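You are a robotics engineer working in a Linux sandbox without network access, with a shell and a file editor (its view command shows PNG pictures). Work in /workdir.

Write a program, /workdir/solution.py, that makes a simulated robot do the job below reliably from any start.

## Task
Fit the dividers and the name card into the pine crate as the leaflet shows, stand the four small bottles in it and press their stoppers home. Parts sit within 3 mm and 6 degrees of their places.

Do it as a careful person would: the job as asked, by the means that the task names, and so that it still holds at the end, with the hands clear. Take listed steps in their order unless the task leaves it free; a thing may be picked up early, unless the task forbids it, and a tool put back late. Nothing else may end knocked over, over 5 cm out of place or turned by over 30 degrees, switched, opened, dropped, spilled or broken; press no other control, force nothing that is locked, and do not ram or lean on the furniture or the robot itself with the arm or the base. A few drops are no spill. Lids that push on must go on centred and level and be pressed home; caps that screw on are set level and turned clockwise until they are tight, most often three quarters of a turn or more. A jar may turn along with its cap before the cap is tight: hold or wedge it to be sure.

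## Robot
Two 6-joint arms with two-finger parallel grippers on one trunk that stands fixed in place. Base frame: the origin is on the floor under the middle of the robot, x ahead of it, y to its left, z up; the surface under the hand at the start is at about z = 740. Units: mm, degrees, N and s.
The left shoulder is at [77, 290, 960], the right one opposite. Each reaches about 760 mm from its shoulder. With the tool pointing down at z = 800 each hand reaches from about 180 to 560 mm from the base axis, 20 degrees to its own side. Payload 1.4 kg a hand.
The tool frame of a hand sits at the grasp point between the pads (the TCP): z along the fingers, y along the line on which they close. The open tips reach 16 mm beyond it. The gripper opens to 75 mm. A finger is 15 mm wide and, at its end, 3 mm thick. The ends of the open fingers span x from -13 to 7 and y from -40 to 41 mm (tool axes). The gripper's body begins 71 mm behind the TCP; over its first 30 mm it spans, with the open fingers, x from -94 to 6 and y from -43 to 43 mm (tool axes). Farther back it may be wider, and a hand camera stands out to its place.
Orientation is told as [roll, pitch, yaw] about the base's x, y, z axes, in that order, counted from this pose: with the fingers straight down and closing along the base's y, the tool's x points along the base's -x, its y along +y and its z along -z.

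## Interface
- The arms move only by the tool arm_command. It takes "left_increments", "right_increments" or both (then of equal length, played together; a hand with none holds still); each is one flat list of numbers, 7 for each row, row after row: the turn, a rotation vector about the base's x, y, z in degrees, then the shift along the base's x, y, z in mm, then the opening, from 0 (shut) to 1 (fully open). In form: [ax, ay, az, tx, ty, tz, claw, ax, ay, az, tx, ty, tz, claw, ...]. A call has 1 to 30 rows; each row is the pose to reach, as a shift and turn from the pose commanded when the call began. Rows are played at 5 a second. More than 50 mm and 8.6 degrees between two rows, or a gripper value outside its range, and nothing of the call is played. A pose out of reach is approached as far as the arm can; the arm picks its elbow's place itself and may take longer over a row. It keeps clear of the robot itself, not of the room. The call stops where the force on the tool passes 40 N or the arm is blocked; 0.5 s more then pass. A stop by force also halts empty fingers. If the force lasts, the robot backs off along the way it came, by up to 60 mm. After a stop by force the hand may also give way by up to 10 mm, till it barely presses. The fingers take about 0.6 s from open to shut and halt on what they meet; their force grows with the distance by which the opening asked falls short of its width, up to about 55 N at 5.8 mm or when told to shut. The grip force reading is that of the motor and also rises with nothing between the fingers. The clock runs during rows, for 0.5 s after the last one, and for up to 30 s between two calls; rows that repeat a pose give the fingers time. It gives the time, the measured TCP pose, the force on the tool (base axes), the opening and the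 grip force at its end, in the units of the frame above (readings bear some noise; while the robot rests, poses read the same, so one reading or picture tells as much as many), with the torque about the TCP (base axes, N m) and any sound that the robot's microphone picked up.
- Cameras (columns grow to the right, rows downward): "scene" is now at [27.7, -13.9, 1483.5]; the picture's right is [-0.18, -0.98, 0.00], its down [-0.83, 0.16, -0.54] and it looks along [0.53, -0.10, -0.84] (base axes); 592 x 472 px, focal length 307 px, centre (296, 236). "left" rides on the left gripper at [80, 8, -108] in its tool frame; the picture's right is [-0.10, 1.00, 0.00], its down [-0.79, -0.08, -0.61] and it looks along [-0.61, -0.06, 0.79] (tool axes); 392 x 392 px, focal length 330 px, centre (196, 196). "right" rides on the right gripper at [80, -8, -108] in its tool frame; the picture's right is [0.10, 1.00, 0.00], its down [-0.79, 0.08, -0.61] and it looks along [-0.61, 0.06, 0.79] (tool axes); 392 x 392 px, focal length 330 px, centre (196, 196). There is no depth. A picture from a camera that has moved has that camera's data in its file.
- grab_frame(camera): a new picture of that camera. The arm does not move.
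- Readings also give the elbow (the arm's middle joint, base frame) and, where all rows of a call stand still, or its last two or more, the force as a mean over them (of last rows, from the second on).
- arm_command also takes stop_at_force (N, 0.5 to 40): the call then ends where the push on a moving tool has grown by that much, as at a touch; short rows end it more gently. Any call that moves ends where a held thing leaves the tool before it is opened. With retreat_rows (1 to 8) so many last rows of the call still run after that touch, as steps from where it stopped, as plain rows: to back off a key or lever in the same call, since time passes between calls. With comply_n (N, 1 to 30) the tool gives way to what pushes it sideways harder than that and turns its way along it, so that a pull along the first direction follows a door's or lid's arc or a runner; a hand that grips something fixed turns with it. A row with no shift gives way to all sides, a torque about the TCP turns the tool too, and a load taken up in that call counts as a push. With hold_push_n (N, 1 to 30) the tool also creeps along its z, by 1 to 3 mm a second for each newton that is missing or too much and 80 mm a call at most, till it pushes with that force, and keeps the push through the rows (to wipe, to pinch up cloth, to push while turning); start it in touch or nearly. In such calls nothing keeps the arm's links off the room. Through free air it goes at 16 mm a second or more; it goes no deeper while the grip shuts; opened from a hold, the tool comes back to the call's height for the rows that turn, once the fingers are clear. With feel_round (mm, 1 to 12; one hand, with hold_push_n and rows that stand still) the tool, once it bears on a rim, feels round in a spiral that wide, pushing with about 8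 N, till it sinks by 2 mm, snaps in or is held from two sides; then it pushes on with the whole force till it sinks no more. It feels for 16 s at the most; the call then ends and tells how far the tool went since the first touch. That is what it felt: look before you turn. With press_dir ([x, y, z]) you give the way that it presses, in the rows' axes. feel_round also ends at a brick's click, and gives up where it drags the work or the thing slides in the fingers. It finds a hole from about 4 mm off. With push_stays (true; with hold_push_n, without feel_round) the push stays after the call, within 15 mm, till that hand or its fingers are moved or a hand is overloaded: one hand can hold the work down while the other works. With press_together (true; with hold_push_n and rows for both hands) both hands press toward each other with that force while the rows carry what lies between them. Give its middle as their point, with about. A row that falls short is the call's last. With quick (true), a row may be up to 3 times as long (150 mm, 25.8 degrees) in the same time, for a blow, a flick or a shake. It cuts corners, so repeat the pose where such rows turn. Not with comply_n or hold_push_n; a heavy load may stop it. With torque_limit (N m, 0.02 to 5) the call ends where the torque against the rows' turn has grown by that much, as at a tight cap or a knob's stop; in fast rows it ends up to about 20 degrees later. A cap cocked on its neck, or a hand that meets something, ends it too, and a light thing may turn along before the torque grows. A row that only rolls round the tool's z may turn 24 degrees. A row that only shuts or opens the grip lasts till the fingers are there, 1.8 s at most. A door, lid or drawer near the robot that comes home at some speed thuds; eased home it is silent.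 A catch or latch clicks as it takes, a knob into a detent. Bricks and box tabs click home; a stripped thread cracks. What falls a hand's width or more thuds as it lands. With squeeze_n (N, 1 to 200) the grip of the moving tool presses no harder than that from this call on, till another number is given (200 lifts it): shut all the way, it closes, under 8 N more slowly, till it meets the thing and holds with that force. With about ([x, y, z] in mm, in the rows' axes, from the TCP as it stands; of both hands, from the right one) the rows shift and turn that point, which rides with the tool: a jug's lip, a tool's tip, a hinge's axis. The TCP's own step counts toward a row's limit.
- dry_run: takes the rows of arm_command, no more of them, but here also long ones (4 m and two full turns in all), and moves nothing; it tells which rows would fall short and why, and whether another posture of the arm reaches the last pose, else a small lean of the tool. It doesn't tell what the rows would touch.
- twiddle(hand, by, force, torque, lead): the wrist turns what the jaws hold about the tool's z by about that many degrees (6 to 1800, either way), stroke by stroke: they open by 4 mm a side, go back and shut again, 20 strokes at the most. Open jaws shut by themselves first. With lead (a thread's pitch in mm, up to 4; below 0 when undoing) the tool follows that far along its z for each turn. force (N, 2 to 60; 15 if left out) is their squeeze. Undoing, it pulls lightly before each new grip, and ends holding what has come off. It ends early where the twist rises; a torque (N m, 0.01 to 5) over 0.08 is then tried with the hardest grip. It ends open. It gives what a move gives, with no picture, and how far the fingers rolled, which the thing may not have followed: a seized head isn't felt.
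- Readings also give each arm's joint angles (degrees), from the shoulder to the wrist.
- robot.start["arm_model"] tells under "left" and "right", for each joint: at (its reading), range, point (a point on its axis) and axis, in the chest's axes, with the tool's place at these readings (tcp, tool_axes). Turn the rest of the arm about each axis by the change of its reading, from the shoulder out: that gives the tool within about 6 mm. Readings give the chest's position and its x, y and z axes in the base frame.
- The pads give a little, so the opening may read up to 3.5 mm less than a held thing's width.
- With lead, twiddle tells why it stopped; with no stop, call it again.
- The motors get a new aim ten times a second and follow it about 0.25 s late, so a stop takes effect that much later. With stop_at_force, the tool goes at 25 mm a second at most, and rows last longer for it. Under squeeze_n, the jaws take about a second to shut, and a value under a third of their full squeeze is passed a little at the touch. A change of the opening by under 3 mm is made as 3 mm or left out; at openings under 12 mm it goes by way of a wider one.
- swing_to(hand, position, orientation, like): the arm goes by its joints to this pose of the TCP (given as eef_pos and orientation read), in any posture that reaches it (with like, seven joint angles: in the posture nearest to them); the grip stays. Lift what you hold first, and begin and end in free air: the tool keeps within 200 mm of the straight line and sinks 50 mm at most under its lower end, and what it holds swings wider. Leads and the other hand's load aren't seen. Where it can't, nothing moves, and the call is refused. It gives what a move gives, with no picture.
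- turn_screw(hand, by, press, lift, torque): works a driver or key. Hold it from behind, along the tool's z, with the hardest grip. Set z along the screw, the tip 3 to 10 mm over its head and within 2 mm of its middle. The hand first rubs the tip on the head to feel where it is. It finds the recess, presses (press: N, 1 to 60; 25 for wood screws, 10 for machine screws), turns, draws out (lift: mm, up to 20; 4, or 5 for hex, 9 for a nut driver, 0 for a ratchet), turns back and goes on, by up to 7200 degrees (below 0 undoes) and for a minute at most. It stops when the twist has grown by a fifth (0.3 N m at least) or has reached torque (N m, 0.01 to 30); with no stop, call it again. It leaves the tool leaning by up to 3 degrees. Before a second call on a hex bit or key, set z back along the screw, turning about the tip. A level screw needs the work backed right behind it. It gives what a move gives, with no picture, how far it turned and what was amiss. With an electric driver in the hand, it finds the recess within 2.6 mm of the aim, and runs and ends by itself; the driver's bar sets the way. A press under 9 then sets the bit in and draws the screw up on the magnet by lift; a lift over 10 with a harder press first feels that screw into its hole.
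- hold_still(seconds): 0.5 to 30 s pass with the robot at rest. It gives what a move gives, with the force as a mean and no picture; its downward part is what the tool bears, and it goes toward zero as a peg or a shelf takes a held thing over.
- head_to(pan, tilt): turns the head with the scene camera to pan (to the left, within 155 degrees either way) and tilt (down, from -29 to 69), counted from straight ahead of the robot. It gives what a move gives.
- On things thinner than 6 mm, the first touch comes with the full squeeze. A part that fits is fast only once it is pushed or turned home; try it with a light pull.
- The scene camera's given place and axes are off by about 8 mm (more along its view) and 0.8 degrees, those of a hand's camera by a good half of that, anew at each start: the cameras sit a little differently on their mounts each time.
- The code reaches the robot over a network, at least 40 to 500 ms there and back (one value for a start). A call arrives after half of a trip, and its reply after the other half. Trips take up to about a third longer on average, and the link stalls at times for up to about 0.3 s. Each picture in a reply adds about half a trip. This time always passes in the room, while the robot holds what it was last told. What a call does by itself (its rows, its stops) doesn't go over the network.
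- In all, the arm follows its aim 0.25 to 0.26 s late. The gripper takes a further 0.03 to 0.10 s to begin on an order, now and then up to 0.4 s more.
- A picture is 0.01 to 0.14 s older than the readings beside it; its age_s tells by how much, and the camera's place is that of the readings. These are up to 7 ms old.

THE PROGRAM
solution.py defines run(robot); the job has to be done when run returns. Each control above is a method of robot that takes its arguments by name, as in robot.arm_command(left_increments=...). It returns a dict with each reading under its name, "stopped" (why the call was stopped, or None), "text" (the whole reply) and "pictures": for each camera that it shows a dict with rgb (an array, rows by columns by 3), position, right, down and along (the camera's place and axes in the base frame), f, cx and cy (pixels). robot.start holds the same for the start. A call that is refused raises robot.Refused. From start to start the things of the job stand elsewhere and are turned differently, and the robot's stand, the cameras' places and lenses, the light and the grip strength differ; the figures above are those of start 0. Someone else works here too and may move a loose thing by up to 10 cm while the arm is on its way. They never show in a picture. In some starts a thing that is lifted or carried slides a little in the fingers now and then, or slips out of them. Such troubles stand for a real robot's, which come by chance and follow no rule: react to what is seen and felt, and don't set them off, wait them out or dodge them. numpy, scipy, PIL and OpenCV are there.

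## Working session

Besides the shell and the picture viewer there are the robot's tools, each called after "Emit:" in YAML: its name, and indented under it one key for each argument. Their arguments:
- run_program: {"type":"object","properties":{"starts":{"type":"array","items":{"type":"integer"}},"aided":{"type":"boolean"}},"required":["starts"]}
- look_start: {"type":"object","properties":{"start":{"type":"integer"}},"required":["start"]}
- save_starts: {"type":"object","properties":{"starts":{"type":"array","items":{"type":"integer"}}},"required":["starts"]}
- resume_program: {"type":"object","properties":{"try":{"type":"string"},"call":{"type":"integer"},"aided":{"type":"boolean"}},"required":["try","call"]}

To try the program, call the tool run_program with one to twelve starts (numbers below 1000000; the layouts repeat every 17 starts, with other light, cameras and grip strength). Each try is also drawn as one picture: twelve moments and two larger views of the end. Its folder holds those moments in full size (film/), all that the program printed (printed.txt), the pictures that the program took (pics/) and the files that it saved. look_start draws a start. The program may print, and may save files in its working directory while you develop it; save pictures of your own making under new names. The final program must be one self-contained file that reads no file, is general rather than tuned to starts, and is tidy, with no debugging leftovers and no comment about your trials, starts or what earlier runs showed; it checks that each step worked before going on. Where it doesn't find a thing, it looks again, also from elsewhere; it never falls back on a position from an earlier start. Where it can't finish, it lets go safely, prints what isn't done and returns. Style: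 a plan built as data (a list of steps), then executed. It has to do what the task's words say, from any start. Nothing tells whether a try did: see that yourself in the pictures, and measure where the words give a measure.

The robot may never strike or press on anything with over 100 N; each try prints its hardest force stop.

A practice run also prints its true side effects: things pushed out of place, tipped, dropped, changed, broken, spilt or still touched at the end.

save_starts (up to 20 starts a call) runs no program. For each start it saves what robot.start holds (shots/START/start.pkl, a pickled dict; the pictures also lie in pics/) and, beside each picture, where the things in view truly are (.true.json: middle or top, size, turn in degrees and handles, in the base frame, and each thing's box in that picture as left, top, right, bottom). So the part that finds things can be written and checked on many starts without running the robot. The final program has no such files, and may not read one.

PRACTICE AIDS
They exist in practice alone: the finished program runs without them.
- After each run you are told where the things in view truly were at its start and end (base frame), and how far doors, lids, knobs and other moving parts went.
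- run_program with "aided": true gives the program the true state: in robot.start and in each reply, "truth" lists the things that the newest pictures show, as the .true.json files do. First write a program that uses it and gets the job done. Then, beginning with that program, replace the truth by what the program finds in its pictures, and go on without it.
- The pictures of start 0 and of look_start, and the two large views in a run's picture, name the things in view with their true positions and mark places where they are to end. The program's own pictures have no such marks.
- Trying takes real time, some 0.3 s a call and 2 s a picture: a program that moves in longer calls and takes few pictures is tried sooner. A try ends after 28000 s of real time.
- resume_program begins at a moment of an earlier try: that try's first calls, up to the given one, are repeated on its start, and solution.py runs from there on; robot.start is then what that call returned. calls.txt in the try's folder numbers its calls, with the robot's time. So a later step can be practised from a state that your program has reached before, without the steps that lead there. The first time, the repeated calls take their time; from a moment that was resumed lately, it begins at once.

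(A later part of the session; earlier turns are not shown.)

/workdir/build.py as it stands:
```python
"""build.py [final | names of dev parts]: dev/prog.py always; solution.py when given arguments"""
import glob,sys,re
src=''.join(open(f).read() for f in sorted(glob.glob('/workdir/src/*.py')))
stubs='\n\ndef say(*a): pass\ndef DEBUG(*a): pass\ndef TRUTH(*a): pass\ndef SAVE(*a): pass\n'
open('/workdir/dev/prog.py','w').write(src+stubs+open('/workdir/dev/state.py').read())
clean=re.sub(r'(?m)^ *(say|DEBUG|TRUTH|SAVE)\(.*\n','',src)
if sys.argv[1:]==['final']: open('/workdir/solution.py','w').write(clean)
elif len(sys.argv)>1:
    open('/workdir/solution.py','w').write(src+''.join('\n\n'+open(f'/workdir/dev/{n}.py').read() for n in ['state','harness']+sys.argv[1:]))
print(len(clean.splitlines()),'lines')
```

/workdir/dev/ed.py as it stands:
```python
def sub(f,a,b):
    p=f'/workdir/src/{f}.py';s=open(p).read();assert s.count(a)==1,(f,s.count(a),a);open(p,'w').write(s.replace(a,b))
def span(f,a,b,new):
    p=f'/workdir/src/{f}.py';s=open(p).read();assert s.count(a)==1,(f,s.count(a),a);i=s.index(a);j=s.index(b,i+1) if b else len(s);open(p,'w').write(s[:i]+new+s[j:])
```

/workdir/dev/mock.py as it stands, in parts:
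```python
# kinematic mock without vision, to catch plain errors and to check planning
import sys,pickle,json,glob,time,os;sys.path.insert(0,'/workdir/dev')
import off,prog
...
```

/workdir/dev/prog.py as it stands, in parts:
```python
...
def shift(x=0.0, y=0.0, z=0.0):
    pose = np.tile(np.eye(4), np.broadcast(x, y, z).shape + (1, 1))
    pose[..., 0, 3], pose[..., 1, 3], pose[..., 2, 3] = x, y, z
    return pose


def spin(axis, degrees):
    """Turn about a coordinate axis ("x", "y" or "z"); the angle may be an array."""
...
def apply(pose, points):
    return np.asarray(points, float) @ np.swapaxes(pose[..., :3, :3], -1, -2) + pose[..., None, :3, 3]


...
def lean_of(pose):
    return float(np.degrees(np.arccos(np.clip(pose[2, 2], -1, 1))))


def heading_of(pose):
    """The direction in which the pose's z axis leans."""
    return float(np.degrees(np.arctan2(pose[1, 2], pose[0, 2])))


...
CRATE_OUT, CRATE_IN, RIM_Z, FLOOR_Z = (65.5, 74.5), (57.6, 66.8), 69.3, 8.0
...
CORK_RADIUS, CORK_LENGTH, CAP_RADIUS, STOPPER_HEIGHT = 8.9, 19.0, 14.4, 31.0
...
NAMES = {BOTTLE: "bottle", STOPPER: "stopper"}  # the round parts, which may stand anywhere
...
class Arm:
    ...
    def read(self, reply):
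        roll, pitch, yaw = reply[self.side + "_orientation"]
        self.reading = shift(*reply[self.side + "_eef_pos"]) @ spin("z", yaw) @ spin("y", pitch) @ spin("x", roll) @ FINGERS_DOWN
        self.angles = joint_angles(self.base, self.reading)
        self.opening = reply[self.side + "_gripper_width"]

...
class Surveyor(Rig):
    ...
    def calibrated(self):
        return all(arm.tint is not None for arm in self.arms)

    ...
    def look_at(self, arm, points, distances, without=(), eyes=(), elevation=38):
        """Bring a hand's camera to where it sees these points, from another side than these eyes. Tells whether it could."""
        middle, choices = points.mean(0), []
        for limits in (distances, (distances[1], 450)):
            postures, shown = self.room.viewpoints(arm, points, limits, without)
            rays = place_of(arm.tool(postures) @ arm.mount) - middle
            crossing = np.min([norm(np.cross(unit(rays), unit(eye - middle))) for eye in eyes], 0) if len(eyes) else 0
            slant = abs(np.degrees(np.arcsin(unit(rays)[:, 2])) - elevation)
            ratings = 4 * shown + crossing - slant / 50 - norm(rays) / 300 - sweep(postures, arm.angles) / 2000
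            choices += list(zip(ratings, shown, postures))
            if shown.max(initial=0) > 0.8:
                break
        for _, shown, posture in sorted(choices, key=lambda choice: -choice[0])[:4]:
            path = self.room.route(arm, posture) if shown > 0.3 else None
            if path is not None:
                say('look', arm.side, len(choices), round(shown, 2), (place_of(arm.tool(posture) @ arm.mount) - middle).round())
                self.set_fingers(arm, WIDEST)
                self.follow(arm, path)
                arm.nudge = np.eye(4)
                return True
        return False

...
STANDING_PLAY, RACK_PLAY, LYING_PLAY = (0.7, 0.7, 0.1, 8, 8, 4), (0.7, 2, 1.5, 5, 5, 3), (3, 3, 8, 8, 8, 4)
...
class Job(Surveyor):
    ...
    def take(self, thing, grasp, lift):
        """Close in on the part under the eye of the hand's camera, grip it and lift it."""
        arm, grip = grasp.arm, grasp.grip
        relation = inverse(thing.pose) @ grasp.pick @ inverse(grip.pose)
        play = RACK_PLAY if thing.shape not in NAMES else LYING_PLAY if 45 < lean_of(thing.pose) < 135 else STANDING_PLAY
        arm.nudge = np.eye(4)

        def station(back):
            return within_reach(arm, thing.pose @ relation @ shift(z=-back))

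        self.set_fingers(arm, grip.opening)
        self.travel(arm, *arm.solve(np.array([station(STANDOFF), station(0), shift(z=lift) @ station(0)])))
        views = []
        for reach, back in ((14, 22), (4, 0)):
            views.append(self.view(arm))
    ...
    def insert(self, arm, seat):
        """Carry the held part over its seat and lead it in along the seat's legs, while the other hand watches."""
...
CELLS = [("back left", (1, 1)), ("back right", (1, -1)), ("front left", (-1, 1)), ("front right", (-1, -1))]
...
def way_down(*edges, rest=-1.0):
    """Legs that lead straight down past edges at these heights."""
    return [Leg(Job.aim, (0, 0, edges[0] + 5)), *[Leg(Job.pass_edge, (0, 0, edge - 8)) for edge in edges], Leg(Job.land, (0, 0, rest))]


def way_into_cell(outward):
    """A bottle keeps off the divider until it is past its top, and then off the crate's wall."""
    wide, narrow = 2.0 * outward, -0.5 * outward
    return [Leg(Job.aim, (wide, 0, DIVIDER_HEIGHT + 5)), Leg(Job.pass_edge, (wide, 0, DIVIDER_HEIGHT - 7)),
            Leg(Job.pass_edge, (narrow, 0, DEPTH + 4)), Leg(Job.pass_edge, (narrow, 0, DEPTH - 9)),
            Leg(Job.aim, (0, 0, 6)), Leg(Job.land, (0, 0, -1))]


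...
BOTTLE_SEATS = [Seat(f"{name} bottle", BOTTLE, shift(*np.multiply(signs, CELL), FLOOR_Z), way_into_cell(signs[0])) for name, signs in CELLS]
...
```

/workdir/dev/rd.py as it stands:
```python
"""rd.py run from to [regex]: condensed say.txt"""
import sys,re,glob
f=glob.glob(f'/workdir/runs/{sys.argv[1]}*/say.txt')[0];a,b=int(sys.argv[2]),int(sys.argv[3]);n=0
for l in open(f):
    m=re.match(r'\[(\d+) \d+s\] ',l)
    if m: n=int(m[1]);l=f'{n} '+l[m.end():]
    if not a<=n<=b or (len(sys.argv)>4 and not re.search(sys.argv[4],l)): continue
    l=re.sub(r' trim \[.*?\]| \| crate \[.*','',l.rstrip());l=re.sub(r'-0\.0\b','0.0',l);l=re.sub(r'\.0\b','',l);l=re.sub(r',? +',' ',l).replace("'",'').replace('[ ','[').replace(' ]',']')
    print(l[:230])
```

```bash
cd /workdir && python3 dev/rd.py 010_start61 100 150 | cut -c1-200 | head -40; sed -n 1,12p runs/010_start61/printed.txt | cut -c1-300; sed -n 110,116p runs/010_start61/calls.txt | cut -c1-200
```

```text
101 gauge [short divider crate] n [[75 83] [166 182]] sup [0.84 0.95] x [[0 0.2 -0.1 -0.8 -1.7 -0.9] [0.1 -0.2 0 -0.1 -1.1 -0.4] [0.1 -0.3 0 1.1 -0.1 0.4]]
101 truth short divider [0. 1. 45.] tilt 0 yaw -180 | err [-2.5 -0.5 -0.4] lean 0.3 yaw -90.1
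101 ===== fit the name card
101 plan name card [344. 315. 775.] 0 left tilt 0 [-0. 13. 51.] lean 0 score 27 direct
104 gauge [name card] n [[26]] sup [0.87] x [[0 1.1 -0.4 -0.6 1.2 0.2]]
104 truth name card [-100. 230. 26.] tilt 0 yaw -90 | err [-1.1 0.8 0.2] lean 1.1 yaw -0.4
106 gauge [name card] n [[50 58]] sup [0.83] x [[0.1 -0.8 0.6 0.3 0.3 0.4]]
106 truth name card [-100. 230. 26.] tilt 0 yaw -90 | err [-1.2 1. 0.6] lean 0.3 yaw 0.2
108 closed 2.2 lag [-0.36 -0.66 -0.85] off [0.03 -0.01 -0.06 0.65 0.35 -0.85]
109 lifted 2.2 [0.29 -0.03 -2.22]
110 gauge [name card] n [[38]] sup [0.97] x [[-0.2 -0.1 0.2 0 -0.1 0.3]]
110 truth name card [-100. 230. 55.] tilt 1 yaw -90 | err [-1. 1.5 0.] lean 0.4 yaw 0.1
111 survey None [(array([326. -160. 749.]) 0 0.93) (array([548. -142. 749.]) 0 0.87) (array([291. 6. 749.]) 0 0.86)]
113 STOPPED stopped in row 6 (left hand): the held thing left the tool; the commanded pose is now the measured one
113 TROUBLE the left arm was stopped: stopped in row 6 (left hand): the held thing left the tool; the commanded pose is now the measured one
113 ===== fit the name card
115 survey None [(array([549. -141. 749.]) 0 0.92) (array([327. -160. 749.]) 0 0.91) (array([291. 7. 749.]) 0 0.9) (array([405. -351. 765.]) 90 0.7)]
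115 survey None [(array([466. -178. 748.]) 0 1) (array([472. -51. 748.]) 0 1) (array([529. -238. 749.]) 0 0.99) (array([557. -82. 749.]) 0 0.98) (array([273. 43. 740.]) 0 0.71) (array([229. 306. 740.]
115 plan name card [344. 317. 804.] 0 left tilt 0 [-0. 13. 51.] lean 0 score 27 direct
119 gauge [name card] n [[25]] sup [0.34] x [[0 0 0.7 0.6 0 -0.4]]
119 truth name card [-174. 216. -2.] tilt 77 yaw -93 | err [73. 15.5 57.] lean 0.4 yaw 0.1
119 TROUBLE the name card is not where it was seen
119 ===== fit the name card
122 survey None [(array([549. -142. 749.]) 0 0.93) (array([328. -161. 748.]) 0 0.91) (array([291. 7. 749.]) 0 0.91) (array([405. -351. 765.]) 90 0.72)]
122 survey None [(array([466. -178. 748.]) 0 1) (array([472. -51. 748.]) 0 1) (array([529. -238. 749.]) 0 0.99) (array([557. -82. 749.]) 0 0.98) (array([230. 307. 740.]) 0 0.59) (array([224. -219. 740
122 plan name card [344. 317. 804.] 0 left tilt 0 [-0. 13. 51.] lean 0 score 27 direct
125 gauge [name card] n [[20]] sup [0.57] x [[-0.1 0.3 0 0.3 3.4 -0.4]]
125 truth name card [-174. 216. -2.] tilt 77 yaw -93 | err [73.4 19. 56.6] lean 0.7 yaw 0
127 gauge [name card] n [[36 34]] sup [0.38] x [[0.1 -1.9 0.3 1.6 2 0.6]]
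127 truth name card [-174. 216. -2.] tilt 77 yaw -93 | err [73.4 19. 56.6] lean 0.7 yaw 0
127 TROUBLE the name card is not where it was seen
127 ===== fit the name card
131 survey None [(array([549. -141. 749.]) 0 0.93) (array([328. -161. 748.]) 0 0.91) (array([291. 7. 749.]) 0 0.9) (array([405. -351. 765.]) 90 0.73)]
131 survey None [(array([466. -178. 748.]) 0 1) (array([472. -51. 748.]) 0 1) (array([529. -238. 749.]) 0 0.99) (array([557. -82. 749.]) 0 0.98) (array([228. 308. 740.]) 0 0.59) (array([267. 40. 740.]
131 plan name card [345. 321. 804.] 1 left tilt 0 [-0. 13. 51.] lean 1 score 27 direct
134 gauge [name card] n [[23]] sup [0.38] x [[0 0 -0.1 0.4 1.8 -0.3]]
134 truth name card [-174. 216. -2.] tilt 77 yaw -93 | err [73.4 19. 56.6] lean 0.7 yaw 0
134 TROUBLE the name card is not where it was seen
134 ===== fit the name card
137 survey None [(array([549. -142. 749.]) 0 0.94) (array([328. -161. 748.]) 0 0.92) (array([291. 7. 749.]) 0 0.89) (array([405. -351. 765.]) 90 0.71)]
Trouble in 'fit the name card': the left arm was stopped: stopped in row 6 (left hand): the held thing left the tool; the commanded pose is now the measured one
Trouble in 'fit the name card': the name card is not where it was seen
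Trouble in 'fit the name card': the name card is not where it was seen
Trouble in 'fit the name card': the name card is not where it was seen
Trouble in 'fit the name card': the name card is not where it was seen
Not done: fit the name card; stand the back left bottle in the crate; stand the back right bottle in the crate; stand the front left bottle in the crate; stand the front right bottle in the crate; put in the stopper of the back left bottle; press home the stopper of the back left bottle; put in the 
calls 144 sim 339.4 real 370 cpu 33
110 239.1 s grab_frame
111 239.3 s grab_frame
112 246.4 s arm_command
113 248.4 s arm_command
114 254.2 s arm_command
115 254.3 s grab_frame
116 257.9 s arm_command
```

```bash
cd /workdir && awk 'length>138{print FNR": "$0}' solution.py; cat src/e2_finding.py
```

```text
870: STENCIL = np.array([(z, side * r, 1 / 24, 0) for z, r in ((94, 16), (100, 16), (106, 16), (112, 14), (118, 12), (124, 10), (130, 7), (136, 5))
875: STOPPER_SKIN = np.array([(r * np.cos(a), r * np.sin(a), z) for r, z in ((4, 0), (8.9, 5), (8.9, 11), (12, 19), (14.4, 25), (10, 31), (5, 31))
1220:                 + [Grip(shift(z=10) @ spin("x", side * 90) @ shift(z=-STOPPER_HEIGHT / 2), STOPPER_HEIGHT, 46, 9, False) for side in (1, -1)])
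1230:         pose = shift(*apply(pose, [(0, 0, STOPPER_HEIGHT / 2)])[0]) @ spin("z", heading_of(pose)) @ spin("y", 90) @ shift(z=-STOPPER_HEIGHT / 2)
1256:         ease += 1.5 * np.minimum(room_left, 8) - abs(angles[:, 0, 4:]).sum(1) / 40 - np.maximum(abs(angles[..., 2] - 6) - 44, 0).max(1) / 3
2038:                Seat("short divider", SHORT_DIVIDER, shift(z=FLOOR_Z) @ spin("z", 90), way_down(DIVIDER_HEIGHT, DEPTH, DIVIDER_HEIGHT / 2)),
2040: BOTTLE_SEATS = [Seat(f"{name} bottle", BOTTLE, shift(*np.multiply(signs, CELL), FLOOR_Z), way_into_cell(signs[0])) for name, signs in CELLS]
2041: STOPPER_SEATS = [Seat(f"stopper of the {bottle.name}", STOPPER, bottle.pose @ shift(z=BOTTLE_HEIGHT - CORK_LENGTH), way_down(CORK_LENGTH, rest=4))
2063:         return step.check(job, *step.seats) or (tries[step.title] >= step.tries and job.calibrated() and all(map(job.occupant, step.seats)))


# ---------------------------------------------------------------------- finding things

Find = namedtuple("Find", "pose score")
WORK_AREA = (-215, 215, -720, 480)  # in the board's frame
# Samples of a bottle's picture: height on its axis, offset across it, and the weights of pink and of pale glass
STENCIL = np.array([(z, side * r, 1 / 24, 0) for z, r in ((94, 16), (100, 16), (106, 16), (112, 14), (118, 12), (124, 10), (130, 7), (136, 5))
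                    for side in (-1, 0, 1)]
                   + [(z, side * r, -1 / 20, 0) for z, r in ((95, 30), (110, 29), (125, 27), (140, 24), (170, 5)) for side in (-1, 1)]
                   + [(z, side * 9, 0, 1 / 20) for z in (172, 178, 184, 190) for side in (-1, 1)]
                   + [(z, side * 10, 1 / 80, 0) for z in (10, 30, 50, 70) for side in (-1, 1)])
STOPPER_SKIN = np.array([(r * np.cos(a), r * np.sin(a), z) for r, z in ((4, 0), (8.9, 5), (8.9, 11), (12, 19), (14.4, 25), (10, 31), (5, 31))
                         for a in np.radians(np.arange(0, 360, 36))])


def ramp(value, low, high):
    return np.clip((value - low) / (high - low), 0, 1)


def find_board(view):
    """The board's pose, roughly: the green rectangle on the table."""
    x, y = np.meshgrid(np.arange(100, 900, 4.0), np.arange(-800, 800, 4.0))
    pixels = view.project(np.dstack([x, y, np.full(x.shape, BOARD_Z)]))
    redness, seen = view.lookup(view.tints[..., 0], pixels), view.lookup(view.free, pixels) > 0
    green = seen & (redness < np.percentile(redness[seen], [6, 50]) @ (0.6, 0.4))
    green = cv2.morphologyEx(green.astype(np.uint8), cv2.MORPH_OPEN, np.ones((3, 3)))
    _, patch, stats, _ = cv2.connectedComponentsWithStats(green)
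    green = (green > 0) & (stats[patch, 4] > 0.15 * stats[1:, 4].max(initial=0))
    if green.sum() < 4000:
        raise Trouble("the work board is not in view")
    (x, y), (width, height), angle = cv2.minAreaRect(np.c_[x[green], y[green]].astype(np.float32))
    return shift(x, y, BOARD_Z) @ spin("z", (angle + 90 * (width > height) + 90) % 180 - 90)


def anchor(view):
    """Fit the board and the crate on it to a picture from the head: the board's pose and the camera's error."""
    rough = find_board(view)

    def poses(x):
        return view.pose @ motion(x[:6]), moved(rough, [0, 0, x[6], x[7], x[8], 0])

    terms = [Term(view, BOARD, poses, []), Term(view, CRATE, poses, [])]
    spread = np.array([0.6, 0.6, 0.6, 5, 5, 9, 2, 30, 30])
    starts = [slide(terms[1], spread, 20) + 9 * depth * np.eye(9)[5] for depth in (-1.5, 0, 1.5)]
    best = max([fit(terms, spread, 18)] + [fit(terms, spread, 7, start) for start in starts], key=lambda f: sum(f.count))
    if min(best.support) < 0.65:
        raise Trouble("the crate was not found on the board")
    return poses(best.x)[1], motion(best.x[:6])


def board_tint(views, room):
    """The tint of the board in these pictures; other colours are told from it."""
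    points = apply(room.board, [(x, y, 1) for x in range(-140, 141, 20) for y in range(-280, 381, 20)])
    solids = Solids(room.solids(grown=True))
    return np.median(np.concatenate([v.lookup(v.tints, v.project(points[v.shows(points, solids)])) for v in views]), 0)


def places(room, pitch, near=None, within=0.0):
    """A grid of points on the table and the board."""
    x, y = np.meshgrid(np.arange(*WORK_AREA[:2], pitch), np.arange(*WORK_AREA[2:], pitch))
    points = apply(room.board, np.c_[x.ravel(), y.ravel(), np.zeros(x.size)])
    if near is not None:
        points = points[norm(points[:, :2] - near[:2]) < within]
    points[:, 2] = room.ground(points)
    return points


def peaks(points, scores, apart, count):
    """Indices of the best scores, no two of them closer than apart."""
    scores, found = scores.copy(), []
    while len(found) < count and scores.max(initial=0) > 0:
        found.append(np.argmax(scores))
        scores[norm(points - points[found[-1]]) < apart] = 0
    return found


def lying(shape, heading, lean=90):
    """Pose of a bottle or stopper that lies on its side, with its middle over the origin."""
    pose = spin("z", heading) @ spin("y", lean) @ shift(z=-(BOTTLE_HEIGHT if shape is BOTTLE else STOPPER_HEIGHT) / 2)
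    return shift(z=-lowest(shape, pose)) @ pose


def lowest(shape, pose):
    """Height of the lowest point of a part that is made of cylinders."""
    return min((pose @ s.pose)[2, 3] - s.half[2] * abs(pose[2, 2]) - s.half[0] * norm(pose[2, :2]) for s in shape.solids)


# A stopper stands on either end, or lies on the edges of cap and cork, or on the side of its cap
STOPPER_RESTS = ([np.eye(4), shift(z=STOPPER_HEIGHT) @ spin("x", 180)]
                 + [lying(STOPPER, heading, lean) for lean in (73, 93) for heading in range(0, 360, 30)])


def find_bottles(view, tint, room, known, near=None, within=0.0):
    """Bottles in the picture other than the known things, by the pink of their filling."""
    tints, eye = view.tints - tint, place_of(view.pose)
    classes = np.dstack([ramp(tints @ (1, 1, 0), 0.54, 0.72), ramp(norm(tints[..., :2] - (0.18, 0.07)), 0.13, 0.06)])
    solids = [s for thing in known for s in thing.solids()]
    classes[view.cover([s for thing in known if thing.shape in (BOTTLE, CARD) for s in thing.solids(grown=2)])] = 0
    classes[view.free == 0] = 0

    def scores(poses):
        axis = poses[:, None, :3, 2]
        spine = place_of(poses)[:, None] + STENCIL[:, :1] * axis
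        pixels = view.project(spine + STENCIL[:, 1:2] * unit(np.cross(axis, spine - eye)))
        return (view.lookup(classes, pixels) * STENCIL[:, 2:]).sum((1, 2)) / 1.4

    standing = shift(*places(room, 3.0, near, within).T)
    fallen = shift(*places(room, 7.0, near, within + 40).T)
    fallen = fallen[view.lookup(classes[..., 0], view.project(place_of(fallen) + 25 * UP)) > 0.1]
    groups = [standing, np.concatenate([fallen @ lying(BOTTLE, heading) for heading in range(0, 360, 10)])]
    groups = [poses[view.lookup(classes[..., 0], view.project(apply(poses, [(0, 0, 112)])[:, 0])) > 0.3] for poses in groups]
    finds = []
    while len(finds) < 4:
        tried = []
        for poses, on_side in zip(groups, (False, True)):
            spines = apply(poses, [(0, 0, 30), (0, 0, 110)])
            free = Solids(solids).distance(spines).min(1, initial=1e3) > 18
            for k in peaks(spines.reshape(-1, 6), scores(poses) * free - 0.25, 14, 4):
                pose, result = refine(view, BOTTLE, poses[k], [0.3, 0.3, 0.3 + 6 * on_side, 6, 6, 2], 6, solids)
                score = (scores(pose[None])[0] + result.support[0]) / 2 * min(1, result.count[0] / 40)
                tried.append(Find(pose, score - (0.02 if view.arm else 0.12) * on_side))
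        best = max(tried, key=lambda find: find.score, default=None)
        if best is None or best.score < 0.48:
            break
        finds.append(best)
        bottle = Thing("bottle", BOTTLE, best.pose)
        solids = solids + bottle.solids()
        classes[view.cover(bottle.solids(grown=1))] = 0
    return finds


def find_stoppers(view, tint, room, known, near=None, within=0.0):
    """Stoppers in the picture other than the known things, by the dark rims of their caps."""
    solids, eye = [s for thing in known for s in thing.solids()], place_of(view.pose)
    block = Solid(room.board @ STOPPER_BLOCK.pose, STOPPER_BLOCK.half - (8, 8, 0), False)  # its holes look like caps
    points = places(room, 3.0, near, within) + 20 * UP
    points = points[view.lookup(view.free, view.project(points)) > 0]
    points = points[Solids(solids + [block]).distance(points - 6 * UP) > 9]
    tints = view.tints - tint
    darkest = cv2.erode(tints[..., 2], np.ones((3, 3))) if view.arm else tints[..., 2]
    grey = ramp(norm(tints[..., :2] - (0.33, 0.17)), 0.22, 0.12)
    points = points[view.lookup(cv2.dilate(grey, np.ones((25, 25))), view.project(points)) > 0.5]
    ray = unit(points - eye)
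    across = unit(np.cross(ray, UP))
    spokes = sum(f(np.radians(np.arange(0, 360, 30)))[:, None] * axis[:, None]
                 for f, axis in ((np.cos, across), (np.sin, np.cross(ray, across))))
    *inner, outer = (view.project(points[:, None] + radius * spokes) for radius in (6, 9, 11.5, 14, 21))
    depth = view.lookup(darkest, outer) - np.min([view.lookup(darkest, pixels) for pixels in inner], 0)
    contrast = ramp(depth + norm(view.lookup(tints, outer)[..., :2] - (0.33, 0.17)), 0.06, 0.3)
    scores = (contrast * np.maximum(view.lookup(grey, inner[0]), view.lookup(grey, inner[2]))).mean(1)
    finds = []
    for k in peaks(points, scores - 0.45, 10, 8 if view.arm else 30):
        tried = []
        for rest in STOPPER_RESTS[:None if view.arm else 1]:
            cap = apply(rest, [(0, 0, 25)])[0]
            pose = shift(*(points[k] + ray[k] * (cap[2] - 20) / ray[k, 2] - cap)) @ rest
            tried.append(weigh_stopper(view, tint, pose, 7, solids))
            if tried[0].score > 0.75:
                break
        pose, score = max(tried, key=lambda find: find.score)
        if not view.arm:
            pose = shift(*ray[k] * (room.ground(place_of(pose)[None])[0] - pose[2, 3]) / ray[k, 2]) @ pose
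            middle = view.lookup(tints, view.project(apply(pose, [(0, 0, 26)])))[0]
            score = (score + scores[k]) / 2 * ramp(middle[2], 0.3, -0.2) * ramp(norm(middle[:2] - (0.33, 0.17)), 0.5, 0.15)
        finds.append(Find(pose, score))
    kept = []
    for find in sorted(finds, key=lambda find: -find.score):
        if find.score > 0.55 and Solids(solids + [block]).distance(apply(find.pose, [(0, 0, 22)])) > 10:
            kept.append(find)
            solids = solids + Thing("stopper", STOPPER, find.pose).solids()
    return kept


def weigh_stopper(view, tint, pose, reach, screens):
    """Fit a stopper near this pose. It scores by its outline, less where cap and cork have the wrong colours."""
    on_side = 45 < lean_of(pose) < 135
    pose, result = refine(view, STOPPER, pose, [0.3 + 3 * on_side] * 2 + [0.3 + 20 * on_side, 6, 6, 2.5], reach, screens)
    points = apply(pose, STOPPER_SKIN)
    seen = view.shows(points, Solids(screens + Thing("stopper", STOPPER, pose).solids()))
    corky = ramp(view.lookup(view.tints, view.project(points))[:, 1] - tint[1], 0.06, -0.08)
    wrong = abs(corky - (STOPPER_SKIN[:, 2] < CORK_LENGTH))[seen]
    return Find(pose, result.support[0] * min(1, result.count[0] / 30) - bool(view.arm) * wrong.sum() / max(len(wrong), 1))
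```

```bash
cd /workdir && cat > /tmp/e2.py <<'EOF'
import sys;sys.path.insert(0,'/workdir/dev')
from ed import *
sub('e2_finding','''STENCIL = np.array([(z, side * r, 1 / 24, 0) for z, r in ((94, 16), (100, 16), (106, 16), (112, 14), (118, 12), (124, 10), (130, 7), (136, 5))
                    for side in (-1, 0, 1)]''','''STENCIL = np.array([(z, side * r, 1 / 24, 0) for z, r in zip(range(94, 137, 6), (16, 16, 16, 14, 12, 10, 7, 5)) for side in (-1, 0, 1)]''')
sub('e2_finding','''STOPPER_SKIN = np.array([(r * np.cos(a), r * np.sin(a), z) for r, z in ((4, 0), (8.9, 5), (8.9, 11), (12, 19), (14.4, 25), (10, 31), (5, 31))
                         for a in np.radians(np.arange(0, 360, 36))])''','''STOPPER_SKIN = np.array([(r * np.cos(a), r * np.sin(a), z)
                         for r, z in ((4, 0), (8.9, 5), (8.9, 11), (12, 19), (14.4, 25), (10, 31), (5, 31))
                         for a in np.radians(np.arange(0, 360, 36))])''')
sub('g_grasps','''shift(z=-STOPPER_HEIGHT / 2), STOPPER_HEIGHT, 46, 9, False) for side in (1, -1)])''','''shift(z=-STOPPER_HEIGHT / 2), STOPPER_HEIGHT, 46, 9, False)
                   for side in (1, -1)])''')
sub('g_grasps','''        pose = shift(*apply(pose, [(0, 0, STOPPER_HEIGHT / 2)])[0]) @ spin("z", heading_of(pose)) @ spin("y", 90) @ shift(z=-STOPPER_HEIGHT / 2)''','''        middle = apply(pose, [(0, 0, STOPPER_HEIGHT / 2)])[0]
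        pose = shift(*middle) @ spin("z", heading_of(pose)) @ spin("y", 90) @ shift(z=-STOPPER_HEIGHT / 2)''')
sub('g_grasps','''abs(angles[:, 0, 4:]).sum(1) / 40 - np.maximum(abs(angles[..., 2] - 6) - 44, 0).max(1) / 3''','''abs(angles[:, 0, 4:]).sum(1) / 40
        ease -= np.maximum(abs(angles[..., 2] - 6) - 44, 0).max(1) / 3''')
sub('j_plan','''shift(z=FLOOR_Z) @ spin("z", 90), way_down(''','''shift(z=FLOOR_Z) @ spin("z", 90),
                    way_down(''')
sub('j_plan','''way_into_cell(signs[0])) for name, signs in CELLS]''','''way_into_cell(signs[0]))
                for name, signs in CELLS]''')
sub('j_plan','''CORK_LENGTH), way_down(CORK_LENGTH, rest=4))
                 for bottle in BOTTLE_SEATS]''','''CORK_LENGTH),
                      way_down(CORK_LENGTH, rest=4)) for bottle in BOTTLE_SEATS]''')
sub('j_plan','''        return step.check(job, *step.seats) or (tries[step.title] >= step.tries and job.calibrated() and all(map(job.occupant, step.seats)))''','''        used_up = tries[step.title] >= step.tries
        return step.check(job, *step.seats) or (used_up and job.calibrated() and all(map(job.occupant, step.seats)))''')
sub('i_job','''        play = RACK_PLAY if thing.shape not in NAMES else LYING_PLAY if 45 < lean_of(thing.pose) < 135 else STANDING_PLAY
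        arm.nudge = np.eye(4)
''','''        arm.nudge = np.eye(4)
''')
EOF
python3 /tmp/e2.py && python3 build.py x_try && cp -r src dev/src_020 && cd dev && python3 - <<'EOF'
import importlib.util,numpy as np,glob
def load(d):
    g={};exec(''.join(open(f).read() for f in sorted(glob.glob(d+'/*.py'))),g);return g
a,b=load('src_019'),load('src_020')
print(np.array_equal(a['STENCIL'],b['STENCIL']),np.array_equal(a['STOPPER_SKIN'],b['STOPPER_SKIN']))
EOF
OMP_NUM_THREADS=1 timeout 300 python3 mock.py 3 4 2>&1 | tail -8 | cut -c1-250
```

```text
2100 lines
True True
The crate is complete.
3 lo l0:39 10 | sh l10:34 9 | na l0:27 9 | bo l35:40 9 9 | bo l30:39 9 7 | bo l55:36 9 8 | bo r40:34 8 8 | st r50:24 10 | st l25:33 10 | st l25:32 10 | st r35:28 10 7 8 || 381 calls 717 41
The crate is complete.
4 lo l0:39 10 | sh l20:31 9 | na l10:24 9 | bo l30:41 10 9 | bo r60:38 9 8 | bo l55:38 9 8 | bo r45:36 8 8 | st l25:33 10 | st l40:31 10 | st r50:29 10 | st r90^90:22>[448. -17.]93 | st l50^90:22 10 7 8 || 402 calls 772 69
```

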